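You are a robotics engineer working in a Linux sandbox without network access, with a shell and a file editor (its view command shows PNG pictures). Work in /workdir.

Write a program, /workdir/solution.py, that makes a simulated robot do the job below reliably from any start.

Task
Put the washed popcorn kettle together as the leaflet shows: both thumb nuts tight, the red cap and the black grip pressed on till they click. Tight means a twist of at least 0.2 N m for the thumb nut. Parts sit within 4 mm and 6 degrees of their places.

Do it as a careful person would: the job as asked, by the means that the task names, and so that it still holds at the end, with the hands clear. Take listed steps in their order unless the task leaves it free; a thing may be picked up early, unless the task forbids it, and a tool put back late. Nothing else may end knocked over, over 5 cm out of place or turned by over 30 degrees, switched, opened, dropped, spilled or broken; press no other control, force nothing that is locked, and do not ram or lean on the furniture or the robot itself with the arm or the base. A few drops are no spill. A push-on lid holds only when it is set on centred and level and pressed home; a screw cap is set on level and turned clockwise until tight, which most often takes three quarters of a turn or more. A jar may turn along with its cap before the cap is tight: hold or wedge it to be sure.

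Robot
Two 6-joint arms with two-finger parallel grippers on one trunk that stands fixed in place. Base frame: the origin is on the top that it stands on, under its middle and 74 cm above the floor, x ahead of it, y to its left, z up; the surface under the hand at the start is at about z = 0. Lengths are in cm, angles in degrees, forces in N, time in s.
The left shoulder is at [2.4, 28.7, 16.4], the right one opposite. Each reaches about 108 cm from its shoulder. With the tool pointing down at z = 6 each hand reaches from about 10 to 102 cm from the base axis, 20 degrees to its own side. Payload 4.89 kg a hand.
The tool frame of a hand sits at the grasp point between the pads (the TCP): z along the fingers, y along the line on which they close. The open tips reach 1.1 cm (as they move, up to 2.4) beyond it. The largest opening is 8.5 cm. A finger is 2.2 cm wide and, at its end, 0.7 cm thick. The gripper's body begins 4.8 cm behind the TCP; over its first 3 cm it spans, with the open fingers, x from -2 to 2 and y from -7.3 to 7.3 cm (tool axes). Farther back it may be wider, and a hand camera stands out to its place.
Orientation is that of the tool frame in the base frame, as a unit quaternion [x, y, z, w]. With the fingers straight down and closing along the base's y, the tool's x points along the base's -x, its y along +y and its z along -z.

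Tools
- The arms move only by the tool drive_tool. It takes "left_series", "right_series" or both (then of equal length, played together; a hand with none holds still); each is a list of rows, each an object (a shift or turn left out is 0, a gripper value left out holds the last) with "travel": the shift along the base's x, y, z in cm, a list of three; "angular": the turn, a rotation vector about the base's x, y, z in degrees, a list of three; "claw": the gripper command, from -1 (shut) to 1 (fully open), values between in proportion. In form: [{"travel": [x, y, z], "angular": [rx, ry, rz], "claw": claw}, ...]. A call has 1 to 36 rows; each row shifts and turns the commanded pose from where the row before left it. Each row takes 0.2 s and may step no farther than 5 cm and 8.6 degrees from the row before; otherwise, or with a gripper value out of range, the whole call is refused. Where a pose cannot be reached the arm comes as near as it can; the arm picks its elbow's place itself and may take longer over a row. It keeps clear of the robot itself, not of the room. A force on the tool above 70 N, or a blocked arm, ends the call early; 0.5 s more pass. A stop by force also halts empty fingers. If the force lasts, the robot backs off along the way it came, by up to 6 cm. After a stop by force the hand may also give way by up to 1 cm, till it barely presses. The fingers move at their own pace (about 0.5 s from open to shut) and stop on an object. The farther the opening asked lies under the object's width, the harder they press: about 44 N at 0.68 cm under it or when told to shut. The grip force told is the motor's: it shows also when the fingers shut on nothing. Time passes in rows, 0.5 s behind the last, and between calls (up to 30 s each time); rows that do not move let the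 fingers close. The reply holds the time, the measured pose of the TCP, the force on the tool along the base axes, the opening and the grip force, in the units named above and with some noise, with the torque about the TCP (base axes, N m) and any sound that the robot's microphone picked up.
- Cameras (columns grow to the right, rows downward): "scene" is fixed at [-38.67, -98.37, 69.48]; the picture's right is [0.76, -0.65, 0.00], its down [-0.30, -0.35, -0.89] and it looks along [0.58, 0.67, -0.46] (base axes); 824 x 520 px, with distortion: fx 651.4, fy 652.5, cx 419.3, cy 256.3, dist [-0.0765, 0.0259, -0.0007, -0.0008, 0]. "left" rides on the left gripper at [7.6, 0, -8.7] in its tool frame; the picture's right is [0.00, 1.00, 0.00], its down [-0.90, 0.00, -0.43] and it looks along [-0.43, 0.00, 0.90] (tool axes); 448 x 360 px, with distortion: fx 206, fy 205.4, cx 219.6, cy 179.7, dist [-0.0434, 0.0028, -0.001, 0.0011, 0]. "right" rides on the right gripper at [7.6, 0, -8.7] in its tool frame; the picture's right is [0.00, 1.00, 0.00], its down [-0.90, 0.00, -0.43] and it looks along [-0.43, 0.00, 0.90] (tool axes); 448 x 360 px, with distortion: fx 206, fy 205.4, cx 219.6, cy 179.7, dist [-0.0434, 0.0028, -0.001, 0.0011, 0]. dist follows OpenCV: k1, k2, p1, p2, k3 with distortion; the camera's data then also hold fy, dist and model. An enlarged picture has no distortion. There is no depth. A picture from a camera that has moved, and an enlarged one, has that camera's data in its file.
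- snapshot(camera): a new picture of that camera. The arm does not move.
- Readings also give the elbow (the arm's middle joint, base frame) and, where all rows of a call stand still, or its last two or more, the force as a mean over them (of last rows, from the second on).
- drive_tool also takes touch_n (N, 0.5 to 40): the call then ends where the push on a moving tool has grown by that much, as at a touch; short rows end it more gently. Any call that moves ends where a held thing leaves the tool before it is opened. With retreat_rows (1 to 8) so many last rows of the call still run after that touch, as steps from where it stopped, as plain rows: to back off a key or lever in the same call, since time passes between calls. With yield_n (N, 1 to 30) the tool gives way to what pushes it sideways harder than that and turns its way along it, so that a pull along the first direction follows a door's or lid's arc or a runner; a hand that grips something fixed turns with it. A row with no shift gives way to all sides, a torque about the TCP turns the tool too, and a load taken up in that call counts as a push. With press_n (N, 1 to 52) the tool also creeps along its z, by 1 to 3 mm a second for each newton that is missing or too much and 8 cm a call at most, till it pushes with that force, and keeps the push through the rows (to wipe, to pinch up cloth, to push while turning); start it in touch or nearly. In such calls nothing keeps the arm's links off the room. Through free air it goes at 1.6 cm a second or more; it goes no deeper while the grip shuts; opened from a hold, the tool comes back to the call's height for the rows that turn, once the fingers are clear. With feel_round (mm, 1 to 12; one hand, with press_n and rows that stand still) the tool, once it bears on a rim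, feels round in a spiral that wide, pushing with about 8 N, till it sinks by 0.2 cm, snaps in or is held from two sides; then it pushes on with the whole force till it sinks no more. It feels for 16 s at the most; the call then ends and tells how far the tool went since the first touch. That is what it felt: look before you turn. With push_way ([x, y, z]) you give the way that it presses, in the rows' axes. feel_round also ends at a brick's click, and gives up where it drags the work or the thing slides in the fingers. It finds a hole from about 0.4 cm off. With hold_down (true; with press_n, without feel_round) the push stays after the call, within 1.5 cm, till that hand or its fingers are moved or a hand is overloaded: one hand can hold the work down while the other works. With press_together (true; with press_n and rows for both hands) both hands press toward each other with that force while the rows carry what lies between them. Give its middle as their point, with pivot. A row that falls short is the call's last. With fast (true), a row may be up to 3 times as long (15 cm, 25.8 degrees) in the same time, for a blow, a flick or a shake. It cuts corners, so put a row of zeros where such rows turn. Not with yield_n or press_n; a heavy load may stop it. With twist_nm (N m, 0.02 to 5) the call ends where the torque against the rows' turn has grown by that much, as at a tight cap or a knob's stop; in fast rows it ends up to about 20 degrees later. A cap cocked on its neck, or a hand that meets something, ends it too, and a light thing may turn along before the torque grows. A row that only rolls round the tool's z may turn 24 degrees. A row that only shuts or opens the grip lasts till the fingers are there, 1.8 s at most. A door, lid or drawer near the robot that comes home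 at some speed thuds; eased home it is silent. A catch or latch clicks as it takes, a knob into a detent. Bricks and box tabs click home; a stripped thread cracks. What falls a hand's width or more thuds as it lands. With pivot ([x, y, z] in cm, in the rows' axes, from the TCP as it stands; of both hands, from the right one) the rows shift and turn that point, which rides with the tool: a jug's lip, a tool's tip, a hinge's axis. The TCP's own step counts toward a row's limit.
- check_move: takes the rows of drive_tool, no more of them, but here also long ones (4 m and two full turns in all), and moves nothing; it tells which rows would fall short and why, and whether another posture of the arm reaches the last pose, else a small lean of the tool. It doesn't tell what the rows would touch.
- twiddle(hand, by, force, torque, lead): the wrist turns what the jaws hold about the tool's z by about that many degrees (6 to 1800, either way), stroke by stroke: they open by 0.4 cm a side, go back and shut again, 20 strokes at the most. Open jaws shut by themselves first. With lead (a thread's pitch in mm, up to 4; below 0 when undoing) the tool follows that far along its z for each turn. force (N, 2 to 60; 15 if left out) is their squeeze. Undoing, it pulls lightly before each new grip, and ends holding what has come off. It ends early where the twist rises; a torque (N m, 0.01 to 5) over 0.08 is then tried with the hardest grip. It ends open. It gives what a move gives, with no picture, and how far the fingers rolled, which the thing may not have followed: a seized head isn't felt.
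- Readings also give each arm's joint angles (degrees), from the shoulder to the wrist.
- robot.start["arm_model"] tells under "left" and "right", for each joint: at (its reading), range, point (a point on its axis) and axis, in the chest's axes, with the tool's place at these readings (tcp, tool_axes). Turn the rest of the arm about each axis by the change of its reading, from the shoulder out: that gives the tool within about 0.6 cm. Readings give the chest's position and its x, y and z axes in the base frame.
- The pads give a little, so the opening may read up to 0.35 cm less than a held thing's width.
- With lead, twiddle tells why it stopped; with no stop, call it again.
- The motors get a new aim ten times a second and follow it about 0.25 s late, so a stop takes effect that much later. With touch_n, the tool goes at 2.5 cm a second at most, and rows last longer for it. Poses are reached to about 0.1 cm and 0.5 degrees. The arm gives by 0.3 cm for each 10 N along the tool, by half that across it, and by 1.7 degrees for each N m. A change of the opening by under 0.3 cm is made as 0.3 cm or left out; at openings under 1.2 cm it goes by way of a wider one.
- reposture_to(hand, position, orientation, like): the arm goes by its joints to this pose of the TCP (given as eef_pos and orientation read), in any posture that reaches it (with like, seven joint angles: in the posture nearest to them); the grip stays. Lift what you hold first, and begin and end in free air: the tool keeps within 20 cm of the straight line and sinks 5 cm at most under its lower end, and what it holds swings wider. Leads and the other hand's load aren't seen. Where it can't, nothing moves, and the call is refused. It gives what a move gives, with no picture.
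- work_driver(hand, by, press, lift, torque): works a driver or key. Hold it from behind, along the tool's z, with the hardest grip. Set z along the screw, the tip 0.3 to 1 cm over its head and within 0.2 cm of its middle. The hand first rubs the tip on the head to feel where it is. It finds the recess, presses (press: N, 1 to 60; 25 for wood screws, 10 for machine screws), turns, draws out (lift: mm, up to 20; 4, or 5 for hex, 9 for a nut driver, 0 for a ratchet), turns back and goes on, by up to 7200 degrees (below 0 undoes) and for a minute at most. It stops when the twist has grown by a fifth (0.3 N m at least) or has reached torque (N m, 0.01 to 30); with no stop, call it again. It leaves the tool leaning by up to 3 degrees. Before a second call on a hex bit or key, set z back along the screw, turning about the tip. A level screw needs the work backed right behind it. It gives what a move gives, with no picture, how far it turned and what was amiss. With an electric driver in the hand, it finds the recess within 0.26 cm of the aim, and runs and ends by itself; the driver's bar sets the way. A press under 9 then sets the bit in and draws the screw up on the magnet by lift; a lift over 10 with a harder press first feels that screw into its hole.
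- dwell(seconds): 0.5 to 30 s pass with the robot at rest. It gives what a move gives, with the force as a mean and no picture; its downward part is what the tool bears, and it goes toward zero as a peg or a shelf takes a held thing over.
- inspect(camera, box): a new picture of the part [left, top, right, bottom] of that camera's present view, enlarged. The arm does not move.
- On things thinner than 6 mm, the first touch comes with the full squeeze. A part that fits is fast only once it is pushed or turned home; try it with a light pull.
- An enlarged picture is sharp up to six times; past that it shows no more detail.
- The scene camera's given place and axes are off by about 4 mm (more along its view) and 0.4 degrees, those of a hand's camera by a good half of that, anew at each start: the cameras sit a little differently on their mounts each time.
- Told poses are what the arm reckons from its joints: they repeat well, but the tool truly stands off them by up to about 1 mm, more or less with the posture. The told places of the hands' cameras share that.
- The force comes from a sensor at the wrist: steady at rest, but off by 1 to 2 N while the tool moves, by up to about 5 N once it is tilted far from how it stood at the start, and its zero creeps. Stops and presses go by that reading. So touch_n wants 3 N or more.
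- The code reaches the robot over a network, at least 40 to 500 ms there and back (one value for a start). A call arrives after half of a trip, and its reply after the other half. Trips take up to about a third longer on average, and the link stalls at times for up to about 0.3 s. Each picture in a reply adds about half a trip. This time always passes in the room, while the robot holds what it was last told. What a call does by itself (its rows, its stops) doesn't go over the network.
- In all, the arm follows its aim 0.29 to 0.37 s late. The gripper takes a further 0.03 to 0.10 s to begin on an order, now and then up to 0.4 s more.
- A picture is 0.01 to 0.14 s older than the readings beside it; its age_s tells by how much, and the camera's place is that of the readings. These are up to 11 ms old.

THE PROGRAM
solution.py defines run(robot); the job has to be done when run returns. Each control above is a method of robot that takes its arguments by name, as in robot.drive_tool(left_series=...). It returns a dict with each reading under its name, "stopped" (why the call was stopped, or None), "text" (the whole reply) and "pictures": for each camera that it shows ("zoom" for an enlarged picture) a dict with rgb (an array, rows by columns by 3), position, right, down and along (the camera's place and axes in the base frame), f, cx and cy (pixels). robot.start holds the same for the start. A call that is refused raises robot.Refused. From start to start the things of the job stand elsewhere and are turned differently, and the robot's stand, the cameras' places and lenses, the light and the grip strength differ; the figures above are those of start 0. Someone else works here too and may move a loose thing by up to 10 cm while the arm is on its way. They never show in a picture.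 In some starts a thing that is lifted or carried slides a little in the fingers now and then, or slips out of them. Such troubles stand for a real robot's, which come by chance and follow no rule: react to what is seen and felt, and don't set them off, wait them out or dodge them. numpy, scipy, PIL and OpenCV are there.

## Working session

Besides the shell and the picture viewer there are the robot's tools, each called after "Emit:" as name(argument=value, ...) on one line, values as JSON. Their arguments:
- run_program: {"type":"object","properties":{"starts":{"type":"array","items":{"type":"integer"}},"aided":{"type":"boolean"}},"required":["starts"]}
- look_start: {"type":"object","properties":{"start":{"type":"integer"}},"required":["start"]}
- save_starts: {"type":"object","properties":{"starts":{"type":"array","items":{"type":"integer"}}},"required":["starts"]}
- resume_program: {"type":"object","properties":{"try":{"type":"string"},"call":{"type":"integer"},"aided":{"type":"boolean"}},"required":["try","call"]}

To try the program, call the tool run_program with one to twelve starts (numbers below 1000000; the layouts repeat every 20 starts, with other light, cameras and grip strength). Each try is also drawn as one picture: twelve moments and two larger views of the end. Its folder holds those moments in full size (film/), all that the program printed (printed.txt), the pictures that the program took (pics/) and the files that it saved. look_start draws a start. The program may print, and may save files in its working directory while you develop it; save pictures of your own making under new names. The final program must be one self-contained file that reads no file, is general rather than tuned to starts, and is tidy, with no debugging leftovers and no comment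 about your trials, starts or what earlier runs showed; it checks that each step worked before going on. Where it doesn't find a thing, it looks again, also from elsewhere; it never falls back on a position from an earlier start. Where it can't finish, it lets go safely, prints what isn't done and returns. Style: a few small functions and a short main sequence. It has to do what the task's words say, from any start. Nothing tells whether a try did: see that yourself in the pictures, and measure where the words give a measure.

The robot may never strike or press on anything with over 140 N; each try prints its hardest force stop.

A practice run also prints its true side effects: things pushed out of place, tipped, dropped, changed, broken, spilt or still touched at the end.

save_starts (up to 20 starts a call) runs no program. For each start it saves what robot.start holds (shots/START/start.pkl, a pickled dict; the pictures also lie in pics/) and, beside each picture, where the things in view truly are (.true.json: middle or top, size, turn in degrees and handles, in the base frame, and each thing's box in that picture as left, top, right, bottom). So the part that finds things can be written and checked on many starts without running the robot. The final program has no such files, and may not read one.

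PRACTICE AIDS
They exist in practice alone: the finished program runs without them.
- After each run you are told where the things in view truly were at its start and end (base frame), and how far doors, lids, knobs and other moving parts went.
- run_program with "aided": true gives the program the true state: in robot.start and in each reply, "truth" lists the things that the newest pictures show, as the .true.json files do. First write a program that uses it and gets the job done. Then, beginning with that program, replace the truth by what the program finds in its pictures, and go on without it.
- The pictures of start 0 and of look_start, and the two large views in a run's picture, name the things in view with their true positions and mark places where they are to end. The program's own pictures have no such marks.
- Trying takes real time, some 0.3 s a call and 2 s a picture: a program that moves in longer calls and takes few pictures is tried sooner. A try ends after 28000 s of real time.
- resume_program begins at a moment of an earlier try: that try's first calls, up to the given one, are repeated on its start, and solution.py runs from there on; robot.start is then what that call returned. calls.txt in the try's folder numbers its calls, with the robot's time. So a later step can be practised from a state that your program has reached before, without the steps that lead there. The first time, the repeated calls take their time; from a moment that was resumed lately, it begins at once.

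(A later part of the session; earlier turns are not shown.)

View /tmp/m.png

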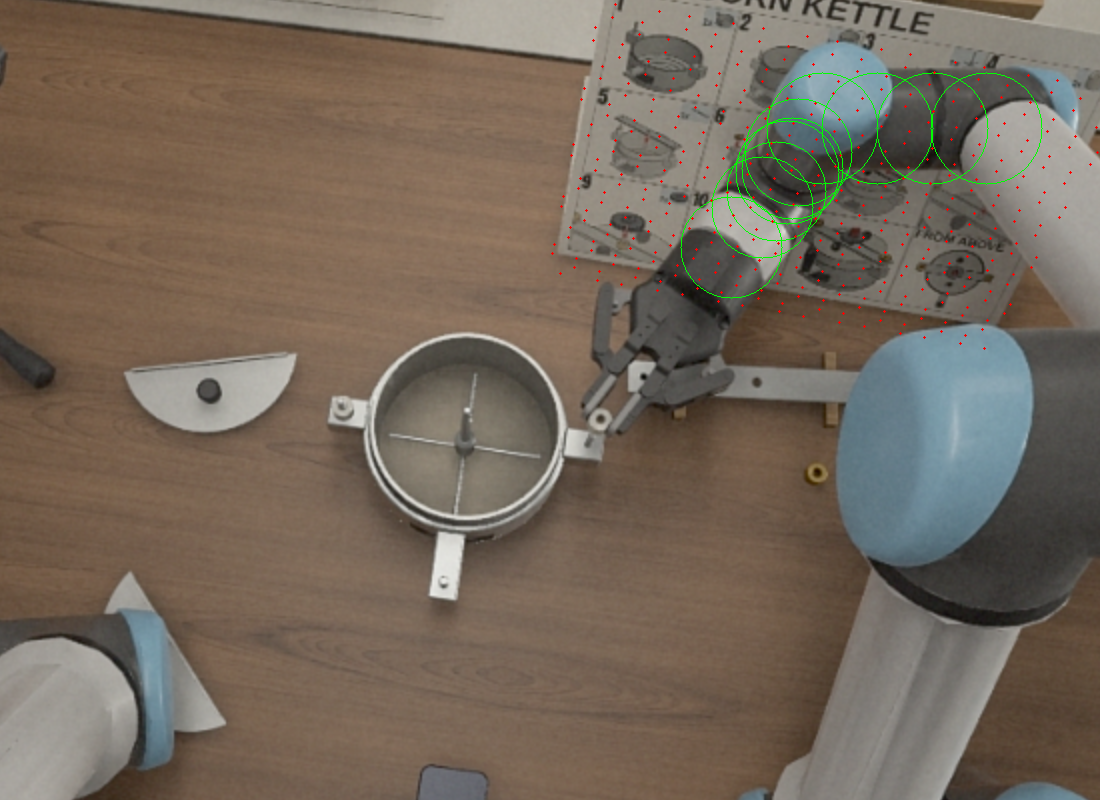

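```bash
cd /workdir && wc -l src/*.py && cat src/a_base.py src/b_body.py src/c_vision.py
```

```text
   83 src/a_base.py
   83 src/b_body.py
  201 src/c_vision.py
  167 src/d_parts.py
   88 src/e_finding.py
  211 src/f_arm.py
  155 src/g_looking.py
  223 src/h_hands.py
  143 src/i_steps.py
 1354 total
from contextlib import suppress
from dataclasses import dataclass
from itertools import islice

import cv2
import numpy as np
from numpy.linalg import inv, norm
from scipy.sparse.csgraph import dijkstra
from scipy.spatial import cKDTree
from scipy.spatial.transform import Rotation

UP = np.array([0.0, 0.0, 1.0])
STILL = (np.zeros(3), np.zeros(3))


class Trouble(Exception):
    """A step did not work out."""


class NoWay(Trouble):
    """An arm can't get somewhere; it has not moved."""


# ---------------------------------------------------------------- poses (4 x 4, cm and degrees)

def pose(place=(0, 0, 0), turn=(0, 0, 0)):
    result = np.eye(4)
    result[:3, :3] = Rotation.from_rotvec(turn, degrees=True).as_matrix()
    result[:3, 3] = place
    return result


def flat(x=0.0, y=0.0, z=0.0, yaw=0.0):
    return pose((x, y, z), (0, 0, yaw))


def pointing(place, yaw=0.0, tilt=0.0):
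    """A tool pose with the fingers down; a positive tilt raises the camera's side of the hand."""
    return flat(*place, yaw) @ pose(turn=(0, 180 + tilt, 0))


def shifted(frame, shift):
    return pose(shift) @ frame


def raised(frame, height):
    return flat(z=height) @ frame


def backed(tool, distance):
    return tool @ flat(z=-distance)


def apply(frame, points):
    return np.asarray(points, float) @ frame[:3, :3].T + frame[:3, 3]


def yaw_of(frame):
    return np.degrees(np.arctan2(frame[1, 0], frame[0, 0]))


def tilt_of(frame):
    return np.degrees(np.arccos(np.clip(frame[2, 2], -1, 1)))


def wrap(angle, period=360):
    return (angle + period / 2) % period - period / 2


def step_between(a, b):
    """The shift and the turn, along the base's axes, that take pose a to pose b."""
    return b[:3, 3] - a[:3, 3], Rotation.from_matrix(b[:3, :3] @ a[:3, :3].T).as_rotvec(degrees=True)


def stepped(frame, shift, turn):
    """The pose after a shift and a turn about its own origin, both along the base's axes."""
    return pose(frame[:3, 3] + shift, turn) @ pose(-frame[:3, 3]) @ frame


def apart(a, b):
    return norm(a[:2, 3] - b[:2, 3])


# ---------------------------------------------------------------- the right arm's build (the left is its mirror image)

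SHOULDER = np.array([6.0, -42.0, 16.4])
UPPER_ARM, FOREARM, OFFSET, WRIST, HAND = 42.5, 39.25, 13.4, 10.0, 24.2
JOINT_RANGE = np.array([[-165, -90, 8, -62, 12, -171], [165, 107, 161, 269, 166, 171]])
JOINT_STEP = np.array([1.5, 1.5, 2, 3, 3, 4])       # turns that move the hand by about equal amounts
FULL_OPENING = 8.52


def dot(a, b):
    return (a * b).sum(-1, keepdims=True)


def joints_for(tools):
    """The joint angles for each tool pose; NaN where it is out of reach."""
    x, z, wrist = tools[:, :3, 0], tools[:, :3, 2], tools[:, :3, 3] - HAND * tools[:, :3, 2] - SHOULDER
    with np.errstate(invalid="ignore"):
        pan = np.arctan2(wrist[:, 1:2], wrist[:, :1]) - np.arcsin(OFFSET / norm(wrist[:, :2], axis=1, keepdims=True))
        ahead = np.hstack([np.cos(pan), np.sin(pan), 0 * pan])
        dip = np.arctan2(-dot(z, ahead), -z[:, 2:])
        link = np.cos(dip) * ahead - np.sin(dip) * UP
        out, high = dot(wrist - WRIST * link, ahead), (wrist - WRIST * link)[:, 2:]
        elbow = np.arccos((out ** 2 + high ** 2 - UPPER_ARM ** 2 - FOREARM ** 2) / (2 * UPPER_ARM * FOREARM))
        lift = np.arctan2(out, high) - np.arctan2(FOREARM * np.sin(elbow), UPPER_ARM + FOREARM * np.cos(elbow))
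        swing, roll = np.arccos(dot(z, np.cross(UP, ahead))), np.arctan2(-dot(x, np.cross(z, link)), -dot(x, link))
        middle = JOINT_RANGE.mean(0)
        joints = wrap(np.degrees(np.hstack([pan, lift, elbow, lift + elbow - dip, swing, roll])) - middle) + middle
        joints[~((joints > JOINT_RANGE[0]) & (joints < JOINT_RANGE[1])).all(1)] = np.nan
    return joints


def linkage(joints):
    """For each posture: the tool's pose, and the arm as balls (x, y, z, radius): upper arm, forearm and wrist."""
    pan, lift, elbow, bend, swing, roll = np.radians(joints).T[..., None]
    ahead = np.hstack([np.cos(pan), np.sin(pan), 0 * pan])
    side, dip = np.cross(UP, ahead), lift + elbow - bend
    a = SHOULDER + 0 * ahead
    b = a + UPPER_ARM * (np.sin(lift) * ahead + np.cos(lift) * UP)
    c = b + FOREARM * (np.sin(lift + elbow) * ahead + np.cos(lift + elbow) * UP)
    link = np.cos(dip) * ahead - np.sin(dip) * UP
    d = c + OFFSET * side + WRIST * link
    z = np.cos(swing) * side - np.sin(swing) * (np.sin(dip) * ahead + np.cos(dip) * UP)
    x = -np.cos(roll) * link - np.sin(roll) * np.cross(z, link)
    tools = np.tile(np.eye(4), (len(joints), 1, 1))
    tools[:, :3] = np.stack([x, np.cross(z, x), z, d + HAND * z], -1)
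    links = [[(a - 16 * UP, a - 14 * UP, 7.5, 2), (a - 10 * UP, a + 2 * UP, 6, 4), (a + 8 * side, a + 15.8 * side, 6, 3),
              (a + 13.8 * side, b + 13.8 * side, 5, 10)],
             [(b + 2.7 * side, b + 14.7 * side, 5.5, 3), (b + 0.7 * side, c + 0.7 * side, 4, 9)],
             [(c, c + 12.7 * side, 4.2, 4), (d - 6 * link, d + link, 4.2, 3), (d - 2 * z, d + 7 * z, 4.2, 3)]]
    balls = [np.concatenate([np.insert(np.linspace(p, q, n, axis=1), 3, radius, axis=2) for p, q, radius, n in group], 1)
             for group in links]
    return tools, balls


def fingertip(opening):
    """How far the fingertips reach beyond the tool point."""
    return np.sqrt(5.75 ** 2 - (opening / 2 - 0.56) ** 2) - 3.3


def hand_balls(opening):
    """The hand as balls in the tool's frame, each with the free space that it should keep."""
    half, tip = opening / 2, fingertip(opening)
    finger = [(x, half + out, tip - back, radius, 0.3) for x in (-0.6, 0.6)
              for out, back, radius in ((0.4, 0.45, 0.5), (0.45, 1.4, 0.55), (0.6, 2.4, 0.7))]
    finger += [(0, half + 1.0, tip - 3.7, 1.4, 0.5), (0, half + 1.9, tip - 5.2, 1.5, 0.8), (0, half / 2 + 3.6, -7.5, 1.8, 1)]
    body = [(0, 0, -9, 4, 1.5), (0, 0, -13, 4, 1.5), (8.3, 0, -9.9, 2, 1.5), (5.5, 0, -11.5, 1.8, 1.5), (-4.1, 0, -10.2, 2.6, 1.5)]
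    return np.vstack([finger, np.multiply(finger, (1, -1, 1, 1, 1)), body])


def gap_between(balls, others):
    """For each ball of each posture: the distance to the nearest of the other balls."""
    return (norm(balls[:, :, None, :3] - others[:, None, :, :3], axis=-1) - others[:, None, :, 3]).min(2) - balls[..., 3]


def finger_blocks(opening):
    """The corners of the blocks that the fingers fill, in the tool's frame."""
    half, tip = opening / 2, fingertip(opening)
    spans = [((-1.2, 1.2), (half - 0.08, half + 0.95), (tip - 4, tip - 0.15)),
             ((-1.45, 1.45), (half + 0.5, half + 1.7), (tip - 6, tip - 2.2)),
             ((-2.05, 2.05), (half + 0.1, half + 3.3), (-7.5, tip - 4.2)), ((-2.1, 2.1), (0, 4), (-7.5, -4.7))]
    return [np.array([(x, side * y, z) for x in xs for y in ys for z in zs]) for xs, ys, zs in spans for side in (1, -1)]




# ---------------------------------------------------------------- pictures

WOOD, GREY, BRASS, RED = range(4)


def ramp(value, zero, one):
    return np.clip((value - zero) / (one - zero), 0, 1)


def chroma_of(rgb):
    """For each pixel: how warm its colour is (red over blue), and how much it leans to green."""
    r, g, b = np.log(cv2.GaussianBlur(rgb.astype(np.float32), (0, 0), 0.6) + 4).transpose(2, 0, 1)
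    return np.dstack([r - b, 2 * g - r - b])


def wood_in(rgb):
    """The chroma of the warmer part of a picture of the table."""
    chroma = chroma_of(rgb[:len(rgb) // 2]).reshape(-1, 2)
    return np.median(chroma[chroma[:, 0] > np.percentile(chroma[:, 0], 95) - 0.25], 0)


def tints_of(chroma):
    """From the chroma less the table's: how much each pixel looks like wood, a colourless thing, brass and red plastic."""
    warmth, green = chroma[..., 0], chroma[..., 1]
    brass, red = ramp(green, 0.1, 0.24) * ramp(warmth, -0.6, -0.4), ramp(green, -0.2, -0.4)
    grey = ramp(warmth, -0.22, -0.45) * (1 - brass - red)
    return np.dstack([1 - grey - brass - red, grey, brass, red]).astype(np.float32)


def sample(image, uv):
    count = uv.size // 2
    table = np.zeros((count // 256 + 1, 256, 2), np.float32)
    table.reshape(-1, 2)[:count] = np.clip(uv.reshape(-1, 2), -9, 9999)
    values = cv2.remap(image, table, None, cv2.INTER_LINEAR).reshape(-1, *image.shape[2:])
    return values[:count].reshape(uv.shape[:-1] + image.shape[2:])


def told_pose(camera):
    return np.vstack([np.column_stack([camera[key] for key in ("right", "down", "along", "position")]), (0, 0, 0, 1)])


class Picture:
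    """A picture with its camera's pose, its edges and tints, and the part of it that nothing hides."""

    def __init__(self, data, camera, wood):
        self.data, self.pose = data, camera
        smooth = cv2.GaussianBlur(data["rgb"].astype(np.float32), (0, 0), 1.0)
        gx, gy = (cv2.Sobel(smooth, cv2.CV_32F, dx, 1 - dx, scale=1 / 8) for dx in (1, 0))
        gx, gy = (np.dstack([g.mean(2), 1.5 * (g[..., 0] - g[..., 2]), g[..., 0] - g[..., 1]]) for g in (gx, gy))
        edges = np.dstack([(gx * gx - gy * gy).sum(2), 2 * (gx * gy).sum(2), (gx * gx + gy * gy).sum(2)])
        self.edges = edges / max(np.median(edges[..., 2]), 0.2)     # in units of the grain
        self.chroma = chroma_of(data["rgb"]) - wood
        self.tints = tints_of(self.chroma)
        self.clear = np.ones(smooth.shape[:2], np.float32)

    def hide(self, points):
        """Leave out what lies behind the hull of these points."""
        uv = self.project(points)
        uv = uv[np.abs(uv).max(1) < 2e4]
        if len(uv) > 2:
            cv2.fillConvexPoly(self.clear, cv2.convexHull(uv.astype(np.int32)), 0)

    def project(self, points, nudge=np.eye(4)):
        local = apply(inv(self.pose @ nudge), points)
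        x, y = (local[..., i] / np.maximum(local[..., 2], 1e-3) for i in (0, 1))
        data = self.data
        if "dist" in data:
            k1, k2, p1, p2, k3 = data["dist"]
            r = np.minimum(x * x + y * y, 4)
            x, y = x * k + 2 * p1 * x * y + p2 * (r + 2 * x * x), y * k + p1 * (r + 2 * y * y) + 2 * p2 * x * y
        return np.stack([data["cx"] + data["f"] * x, data["cy"] + data.get("fy", data["f"]) * y], -1)

    def tint_at(self, tint, points, unseen):
        uv = self.project(points)
        shown = sample(self.clear, uv)
        return sample(self.tints, uv)[..., tint] * shown + unseen * (1 - shown)

    def pixels_per_cm(self, point):
        return self.data["f"] / max(apply(inv(self.pose), point)[2], 1.0)


# ---------------------------------------------------------------- outlines (lists of short strokes) and fitting them

def ring(radius, z, at=(0, 0), span=(0, 360)):
    angle = np.radians(np.linspace(*span, int(np.clip(radius * 40, 36, 90)), endpoint=False))
    out = np.column_stack([np.cos(angle), np.sin(angle), 0 * angle])
    points = np.array([*at, z]) + radius * out
    return np.stack([points, points + 0.01 * np.cross(UP, out)], 1)


def line(start, end, spacing=0.15):
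    start, way = np.array(start, float), np.subtract(end, start)
    points = start + np.linspace(0.08, 0.92, int(np.clip(norm(way) / spacing, 4, 40)))[:, None] * way
    return np.stack([points, points + 0.01 * way / norm(way)], 1)


def loop(corners, spacing=0.15):
    return np.vstack([line(a, b, spacing) for a, b in zip(corners, np.roll(corners, 1, 0))])


def turned(eye, profile, at=(0, 0)):
    """The outline, seen from the eye, of a round thing whose profile (radius, height) runs out, up and back in."""
    profile, sight = np.array(profile, float), eye[:2] - at
    faces = np.diff(profile, axis=0)[:, ::-1] * (1, -1)
    faces /= norm(faces, axis=1, keepdims=True)
    strokes = [np.zeros((0, 2, 3))]
    for i, (radius, z) in enumerate(profile):
        beside = faces[max(i - 1, 0):i + 1]
        sharp = beside[0] @ beside[1] < 0.85 if len(beside) == 2 else beside[0, 0] == 0
        if radius and sharp:
            rim = ring(radius, z, at)
            across = (rim[:, 0, :2] - at) @ sight / radius - radius
            strokes.append(rim[(beside[:, :1] * across + beside[:, 1:] * (eye[2] - z) > 0.1 * norm(eye - (*at, z))).any(0)])
    for (out, up), low, high in zip(faces, profile, profile[1:]):
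        graze = (low[0] - up / max(out, 1e-6) * (eye[2] - low[1])) / max(norm(sight), 1e-6)
        if abs(graze) < 0.95 and high[1] - low[1] > 0.3 and norm(sight) > 0.15 * abs(eye[2] - high[1]):
            for angle in np.arctan2(sight[1], sight[0]) + np.arccos(graze) * np.array([1, -1]):
                strokes.append(line(*[(at[0] + r * np.cos(angle), at[1] + r * np.sin(angle), z) for r, z in (low, high)]))
    return np.vstack(strokes)


class Trace:
    """The strokes of an outline that one picture shows, with their normals in the picture."""

    def __init__(self, picture, outline, frame):
        strokes = np.vstack(outline(apply(inv(frame), picture.pose[:3, 3])))
        uv = picture.project(apply(frame, strokes))
        shown = sample(picture.clear, uv[:, 0]) > 0.99
        along = uv[shown, 1] - uv[shown, 0]
        self.picture, self.points, self.uv = picture, strokes[shown, 0], uv[shown, 0]
        self.normal = along[:, ::-1] * [1, -1] / np.maximum(norm(along, axis=1, keepdims=True), 1e-9)
        self.scale = picture.pixels_per_cm(apply(frame, self.points.mean(0))) if shown.any() else 1.0

    def offset(self, frame, nudge=np.eye(4)):
        return ((self.picture.project(apply(frame, self.points), nudge) - self.uv) * self.normal).sum(1)

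    def across(self, edges, uv):
        """How much more the colour changes across each stroke than along it, at that stroke's row of pixels."""
        edges, (nx, ny) = sample(edges, uv), self.normal.T[..., None]
        return np.maximum((nx * nx - ny * ny) * edges[..., 0] + 2 * nx * ny * edges[..., 1], 0)

    def nearest_edges(self, blur):
        """For each stroke: how far along its normal (pixels) the picture has an edge, and how surely."""
        steps = np.arange(-np.ceil(3 * blur) - 1, np.ceil(3 * blur) + 2)
        strength = np.sqrt(self.across(self.picture.edges, self.uv[:, None] + steps[:, None] * self.normal[:, None]))
        before, here, after = strength[:, :-2], strength[:, 1:-1], strength[:, 2:]
        peak = (here > before) & (here >= after)
        where = steps[1:-1] + peak * 0.5 * (after - before) / np.maximum(2 * here - before - after, 1e-6)
        weight = peak * here ** 4 / (here ** 4 + 36) * np.exp(-0.5 * (where / blur) ** 2)
        return (weight ** 2 * where).sum(1) / ((weight ** 2).sum(1) + 1e-9), weight.max(1)


def slide(outline, picture, frames, reach, step, axes=((1, 0, 0), (0, 1, 0))):
    """Of these poses, each shifted within reach along two axes, the one that lays the outline best on the edges."""
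    marks = np.arange(-reach, reach + step / 2, step)
    shifts = np.stack(np.meshgrid(marks, marks), -1).reshape(-1, 2) @ np.array(axes, float)
    traces = [Trace(picture, outline, frame) for frame in frames]
    edges = cv2.GaussianBlur(picture.edges / (picture.edges[..., 2:] + 8), (0, 0), max(0.35 * step * traces[0].scale, 0.3))
    support = np.array([trace.across(edges, picture.project(apply(frame, trace.points)[:, None] + shifts)).sum(0)
                        / (len(trace.points) + 20) for frame, trace in zip(frames, traces)])
    frame, shift = np.unravel_index(support.argmax(), support.shape)
    return shifted(frames[frame], shifts[shift])


def lens_change(values):
    """A camera's correction: three shifts, three turns and a change of focal length in per cent."""
    return pose(values[:3], values[3:6]) @ np.diag([1, 1, 1 + values[6] / 100, 1])


def fit(outline, pictures, frame, play, blurs=(0.12, 0.06, 0.025), camera_play=np.zeros(7)):
    """Move a pose, within its play (three shifts, three turns), till its outline lies on the pictures' edges.

    With camera_play the pictures' camera is corrected too. Returns the pose and the share of the outline found.
    """
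    play = np.concatenate([play, camera_play]).astype(float)
    free = np.flatnonzero(play)
    moved, found = np.zeros(13), 0.0
    for blur in np.repeat(blurs, 3):
        traces = [trace for trace in (Trace(picture, outline, frame) for picture in pictures) if len(trace.points) > 3]
        if not traces:
            return frame, 0.0
        matrix, target, sure = np.diag(play[free] ** -2), -moved[free] * play[free] ** -2, []
        nudges = [(stepped(frame, p[:3], p[3:6]), lens_change(p[6:])) for p in np.eye(13)[free] * 0.01]
        for trace in traces:
            width = max(blur * trace.scale, 1.2)
            where, weight = trace.nearest_edges(width)
            slope = np.column_stack([trace.offset(*nudged) / 0.01 for nudged in nudges])
            matrix += (slope.T * weight) @ slope / (2 * width) ** 2
            target += (slope.T * weight) @ where / (2 * width) ** 2
            sure.append(weight)
        step = np.zeros(13)
        step[free] = np.linalg.solve(matrix, target)
        moved += step
        frame = stepped(frame, step[:3], step[3:6])
        for picture in pictures:
            picture.pose = picture.pose @ lens_change(step[6:])
        found = np.mean(np.concatenate(sure) > 0.3)
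    return frame, found
```

```bash
cd /workdir && cat src/d_parts.py src/e_finding.py
```

```text
# ---------------------------------------------------------------- the parts (frames: on the axis, at the foot, z up)

def drum(radius, low, high, at=(0, 0)):
    """Points on an upright cylinder's wall."""
    return np.vstack([ring(radius, z, at)[::1 if radius > 3 else 3, 0] for z in np.linspace(low, high, int(high - low) + 2)])


def block(low, high, step=0.8):
    return np.stack(np.meshgrid(*[np.linspace(a, b, int((b - a) / step) + 2) for a, b in zip(low, high)]), -1).reshape(-1, 3)


def oblong(x, y, z):
    return [(x, y, z), (x, -y, z), (-x, -y, z), (-x, y, z)]


def post(eye, radius, top, length, at=(0, 0)):
    return np.vstack([ring(radius - 0.11, top, at), turned(eye, [(radius, top - length), (radius, top - 0.15)], at)])


def within_wall(strokes, eye, radius, rim):
    """Those strokes in a vessel that the eye sees over its rim."""
    points = strokes[:, 0]
    return strokes[norm((points + (eye - points) * ((rim - points[:, 2:]) / (eye[2] - points[:, 2:])))[:, :2], axis=1) < radius]


def shell_outline(eye):
    floor = np.vstack([ring(radius + side, 2.21) for radius in (2.35, 4.35, 6.35) for side in (-0.125, 0.125)])
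    return [within_wall(floor, eye, 8.1, 7), post(eye, 0.4, PEG_TOP, 1.8, PEG), *[post(eye, 0.3, STUD_TOP, 2.5, at) for at in STUDS]]


def leaflet_outline(eye):
    return [apply(BOARD, strokes) for strokes in (line((0, -21, 0), (0, 21, 0)), *[line((0, y, 0), (0, y, 18)) for y in (-21, 21)])]


def pot_outline(eye):
    return [ring(8.0, 8.2), ring(7.7, 8.2), within_wall(post(eye, 0.4, 2.6, 1.8), eye, 7.6, 8.2)]


def stirrer_outline(eye):
    arms = [pose((0, 0, 0.33), (0, 0, yaw)) @ pose(turn=(0, 90, 0)) for yaw in (0, 90, 180, 270)]
    return [turned(eye, [(0.4, 3.6), (0.4, 9.7)]), turned(eye, [(0.9, 0.7), (0.9, 3.0), (0.4, 3.2)]),
            *[apply(arm, turned(apply(inv(arm), eye), [(0.17, 1.2), (0.17, 6.8)])) for arm in arms]]


def shaft_outline(eye):
    """The square top of the stirrer's shaft."""
    corners = np.array(oblong(0.28, 0.28, 12.45))
    seen = [corner for corner in corners if (corner[:2] * (eye - corner)[:2] > 0).any()]
    return [loop(corners, 0.04), loop(oblong(0.16, 0.16, 12.6), 0.04), *[line(corner, corner - 1.1 * UP) for corner in seen]]


def bar_outline(eye):
    return [loop(oblong(1.5, 11.8, 0.5)), ring(0.47, 0.5), *[ring(0.36, 0.5, at) for at in STUDS]]


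def lid_outline(eye):
    return [ring(8.2, 0.85, span=(-77, 78)), *[line((x, -7.9, 1.45), (x, 7.9, 1.45)) for x in (1.62, 1.84)],
            turned(eye, [(1.0, 1.6), (1.08, 2.65), (0.8, 3), (0, 3)], KNOB)]


def gear_outline(eye):
    face, mouth = (0.92, 1.6) if eye[2] > 0.46 else (0, 0)
    teeth = [apply(flat(yaw=15 * tooth + yaw), (radius, 0, face))
             for tooth in range(24) for radius, yaw in ((2.24, 0), (2.61, 3.5), (2.61, 11.5))]
    hub = [turned(eye, [(1.1, 0.92), (1.1, 1.6), (0, 1.6)])] if face else []
    return [loop(teeth, 1)[::2], *hub, loop(oblong(0.3, 0.3, mouth), 0.03)]


def nut_outline(eye):
    boss = [turned(eye, [(0.34, 0), (0.6, 0), (0.6, 0.6)])] if eye[2] < 0.6 else []
    return [turned(eye, [(0, 0.6), (1.275, 0.6), (1.275, 1.5), (0.34, 1.5)]), *boss]


def lathed(*profile):
    return lambda eye: [turned(eye, profile)]


def grasps(width, low, tilts=range(-45, 46, 15), yaws=range(0, 360, 15), at=(0, 0), depth=0.0, reach=0.8):
    """Tool poses in a part's frame, with the pads on either side of an upright axis and down to the height low.

    With a depth the fingertips go that far past the axis; else a tilted pad's low corner is brought nearer to it by reach.
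    """
    result = []
    for tilt in tilts:
        lean = np.sin(np.radians(tilt))
        aside = 0 if depth else reach * lean
        height = low + (depth * np.cos(np.radians(tilt)) if depth else (1.1 - abs(aside)) * abs(lean))
        result += [pointing((*at, height), yaw, tilt) @ flat(aside, 0, depth - fingertip(width)) for yaw in yaws]
    return np.array(result)


def all_round(width, low, height, tilts=range(-45, 46, 15)):
    """Grasps of a small round part from above and from below, with those by which it can be laid on its side and stood up."""
    slanted = grasps(width, 0.12, [tilt for tilt in tilts if abs(tilt) == 45], reach=min(width - 1.8, 0.8))
    upper = np.vstack([grasps(width, low, tilts), slanted])
    return np.vstack([upper, lying(height, 180) @ upper, grasps(width, 1.25, (90, -90), depth=min(width / 2 - 0.3, 1.2))])


def lying(height, angle=90):
    return pose((0, 0, height), (0, -angle, 0))


@dataclass(eq=False)
class Kind:
    name: str
    outline: object                 # its strokes as seen from an eye, in its own frame
    pieces: list                    # points on its surface, for each convex piece of it
    level: float = 0.0              # the height at which its shape shows from above
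    period: int = 0                 # it looks the same after this turn (0: it is round)
    width: float = 0.0              # between the pads
    grasps: np.ndarray = None
    tint: int = GREY
    rests: tuple = (np.eye(4),)     # the ways in which it can lie on a level top, from the usual one to the worst
    sway: float = 180.0             # how far it may be turned from facing the robot
    sure: float = 0.5               # the share of its outline that a close look must find

    def __post_init__(self):
        self.cloud = np.vstack(self.pieces)


@dataclass(eq=False)
class Thing:
    kind: Kind
    pose: np.ndarray = None         # None while it is not found
    home: np.ndarray = None         # where it last lay on the table


STUDS, STUD_TOP, PEG, PEG_TOP, KNOB = ((0, 10.4), (0, -10.4)), 12.32, (-13.0, 0), 9.03, (4.8, 0)
NUT_HOME = 11.1                     # the height of the crossbar's top
STAND = np.vstack([drum(6, 0, 7.5, (-3, 0)), drum(4, 7, 11, (-3, 0)), block((-13, -5, 10), (8.5, 5, 14.5), 1.5),
                   apply(pose((-1, 0, 12), (0, -15, 0)), drum(3.5, 0, 86)[::7])])
BOARD = pose((-9.65, 0, 0), (0, 25, 0))
SHELL = Kind("shell", shell_outline,
             [drum(8.8, 0, 7), block((-14.3, -1.2, 5.7), (-8.5, 1.2, 6.5)), drum(0.4, 6.5, PEG_TOP, PEG),
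              *[block((-1.2, y - 1.7, 6.5), (1.2, y + 1.7, 9)) for y in (-10, 10)], *[drum(0.3, 9, STUD_TOP, at) for at in STUDS]], 7, 360)
LEAFLET = Kind("leaflet", leaflet_outline, [apply(BOARD, block((0, -21, 0), (0, 21, 29.2), 1.2))], 0, 360, sway=30)
REST = Kind("wooden rest", None, [block((-0.5, -7, 0), (0.5, 7, 1)), *[block((-3.5, y - 0.5, 0), (3.5, y + 0.5, 1.4)) for y in (-7, 7)]])
STUD = Kind("stud", lambda eye: [post(eye, 0.3, STUD_TOP, 1.1)], [drum(0.3, 11.2, STUD_TOP)], sure=0.7)
HANDLE_PEG = Kind("peg", lambda eye: [post(eye, 0.4, PEG_TOP, 1.8)], [drum(0.4, 7.2, PEG_TOP)], sure=0.7)
SHAFT = Kind("shaft", shaft_outline, [drum(0.4, 11.5, 12.6)], period=90, sure=0.7)
POT = Kind("inner pot", pot_outline, [drum(8, 0, 8.2)], 8.2, 0, 0.3,
           np.vstack([flat(yaw=yaw) @ grasps(0.3, 6, (0,), (90, -90), (7.85, 0), 1) for yaw in range(0, 360, 15)]))
STIRRER = Kind("stirrer", stirrer_outline,
               [drum(0.4, 0, 12.5)[::5], *[block((-x, -y, 0.3), (x, y, 0.3), 0.4) for x, y in ((6.8, 0), (0, 6.8))]],
               0.3, 90, 0.8, grasps(0.8, 7.6, depth=1.2))
SPACER = Kind("spacer", lathed((0.35, 0), (0.9, 0), (0.9, 1.57), (0.35, 1.57)), [drum(0.9, 0, 1.6)],
              1, 0, 1.8, all_round(1.8, 0.25, 1.6), GREY, (np.eye(4), lying(0.9)))
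BAR = Kind("crossbar", bar_outline, [block((-1.5, -11.8, 0), (1.5, 11.8, 0.5))], 0.5, 180, 3.0,
           np.vstack([grasps(3, -0.5, (-20, 0, 20), (90, -90), depth=0.75),
                      *[grasps(3, 0.1, (-20, 0, 20), (90, -90), (0, y)) for y in (0, 5, -5)]]),
           GREY, (flat(z=1.4), np.eye(4)))
NUT = Kind("thumb nut", nut_outline, [drum(0.6, 0, 0), drum(1.28, 0.6, 1.5)], 1, 0, 2.6, all_round(2.6, 0.4, 1.5),
           BRASS, (np.eye(4), lying(0.4, 41.6), lying(1.28), lying(1.5, 180)))
LID = Kind("half lid", lid_outline,
           [np.vstack([ring(8.2, 0.7, span=(-78, 80))[::2, 0], block((1.7, -7.9, 0.6), (1.7, 7.9, 1.4))]), drum(1.1, 1, 3, KNOB)],
           0.9, 360, 2.15, grasps(2.15, 1.5, at=KNOB))
BUSH = Kind("shaft bush", lathed((0.46, 0), (0.89, 0), (0.89, 1.36), (0.46, 1.36)), [drum(0.9, 0, 1.4)],
            0.7, 0, 1.8, all_round(1.8, 0.25, 1.4), BRASS, (np.eye(4), lying(0.9)))
GEAR = Kind("drive gear", gear_outline, [drum(2.6, 0, 0.9), drum(1.1, 1, 1.6)], 0.7, 90, 5.1,
            all_round(5.1, 0.1, 0.92, range(-15, 46, 15)), GREY, (np.eye(4), lying(2.6), lying(1.6, 180)))
GRIP = Kind("black grip", lathed((0.45, 0), (1.06, 0), (1.09, 2.35), (1.38, 5), (1.28, 6.6), (0.78, 7), (0, 7)), [drum(1.3, 0, 7)],
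            4, 0, 2.75, grasps(2.75, 4.7, (*range(-90, -15, 15), *range(90, 140, 15)), (-15, 0, 15, 165, 180, 195), depth=0.45),
            GREY, (lying(1.08, 86.4), flat(yaw=180) @ lying(1.08, 86.4)))
CAP = Kind("red cap", lathed((0.4, 0), (1, 0), (1, 1.51), (0.8, 1.7), (0, 1.7)), [drum(1, 0, 1.7)],
           0.9, 0, 2.0, all_round(2, 0.3, 1.7), RED, (np.eye(4), lying(1), lying(1.7, 180)))


# ---------------------------------------------------------------- finding things in a picture

TABLE = ((-6, -76), (76, 66))       # the part of the top that is searched


def middle_of(kind, frame):
    points = apply(frame, kind.cloud)
    return (points.min(0) + points.max(0)) / 2


def lowest(kind, frame):
    return apply(frame, kind.cloud)[:, 2].min()


def centred(kind, rest):
    return shifted(rest, -middle_of(kind, rest) * (1, 1, 0))


def turns_freely(kind, frame):
    """Whether a turn about the vertical leaves the thing as it is."""
    return not kind.period and abs(frame[2, 2]) > 0.99


def grid(area, step):
    return np.stack(np.meshgrid(*[np.arange(*span, step) for span in np.transpose(area)], 0, indexing="ij"), -1)[:, :, 0]


def stencil(shape, whole, step):
    """A filter that gives the mean within a level shape, less the mean on the free table just round it."""
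    size, band = int(np.abs(whole).max() / step) + 7, 1.4 / step
    within = np.zeros((2 * size + 1, 2 * size + 1), np.float32)
    shrink = 1 - np.minimum(0.3 / np.maximum(norm(shape, axis=1, keepdims=True), 0.1), 1)
    for share in (1, 0.8, 0.6, 0.4):
        within[tuple(np.round(shape * shrink * share / step + size).astype(int).T)] = 1
    hulls = [cv2.convexHull(np.round(points[:, ::-1] / step + size).astype(np.int32)) for points in (shape, whole)]
    near, away = [cv2.distanceTransform(cv2.fillConvexPoly(np.ones(within.shape, np.uint8), hull, 0), cv2.DIST_L2, 5) for hull in hulls]
    around = (away > 0.4 * band) & (near <= band)
    return within / within.sum() - around / around.sum(dtype=np.float32)


def guesses(kind, picture):
    """Spots on the table (level poses) where the picture has the kind's tint in its shape, best first."""
    rest = centred(kind, kind.rests[0])
    points, level = apply(rest, kind.cloud), apply(rest, (0, 0, kind.level))[2]
    size = norm(points[:, :2], axis=1).max()
    step = np.clip(size / 25, 0.25, 0.7)
    places = grid(TABLE, step)
    tinted = picture.tint_at(kind.tint, places + level * UP, 0.4)
    sway = 0.5 if turns_freely(kind, rest) else min(kind.sway, (kind.period or 360) / 2)
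    yaws = np.arange(-sway, sway, np.clip(np.degrees(2.5 * step / size), 5, 20))
    shapes = [apply(flat(yaw=yaw), points)[:, :2] for yaw in yaws]
    scores = np.array([cv2.filter2D(tinted, -1, stencil(shape[np.abs(points[:, 2] - level) < 2.2], shape, step)) for shape in shapes])
    yaws, scores = yaws[scores.argmax(0)], scores.max(0)
    while scores.max() > 0.5:
        spot = np.unravel_index(scores.argmax(), scores.shape)
        yield flat(*places[spot], yaws[spot])
        scores[norm(places - places[spot], axis=2) < size + 0.5] = 0


def refine(kind, picture, frame, reach, sway):
    """Fit a resting thing's pose within this reach and sway; also tells what share of its outline is seen."""
    middle = middle_of(kind, frame)
    size = norm(apply(frame, kind.cloud)[:, :2] - middle[:2], axis=1).max()
    step = max(1.5 / picture.pixels_per_cm(middle), reach / 14)
    turn = 1e-6 if turns_freely(kind, frame) else 12 if size > 3 else min(sway, (kind.period or 360) / 2)
    turns = np.arange(0, turn, min(np.degrees(2 * step / size), 3 if kind.period else 8))
    starts = [flat(*middle, yaw) @ pose(-middle) @ frame for yaw in np.unique([turns, -turns])]
    rough = slide(kind.outline, picture, starts, reach, step)
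    frame, found = fit(kind.outline, [picture], rough, (0.3, 0.3, 0, 0, 0, 6), np.geomspace(min(step, size / 10), 0.025, 3))
    return frame, found * min(2 * sample(picture.clear, picture.project(apply(frame, kind.cloud))).mean(), 1)


def identify(kind, picture, spot, reach, expected=()):
    """In which of its ways a thing lies at about this spot: its pose, and the share of its outline that is seen."""
    fits = [refine(kind, picture, frame, reach, 45) for frame in expected]
    if len(kind.rests) > len(fits):
        fits += [refine(kind, picture, spot @ centred(kind, rest), reach, 180) for rest in kind.rests]
    evidence = [(found - 0.5) * len(Trace(picture, kind.outline, frame).points) for frame, found in fits]
    return fits[np.argmax([1.2 * evidence[0], *evidence[1:]])]


def table_edge(picture):
    """How far the table's warm colour reaches to the left."""
    places = grid(((10, 35), (50, 80)), 0.5)
    warmth = np.median(sample(picture.chroma, picture.project(places))[..., 0], 0)
    return places[0, np.gradient(warmth).argmin(), 1]
```

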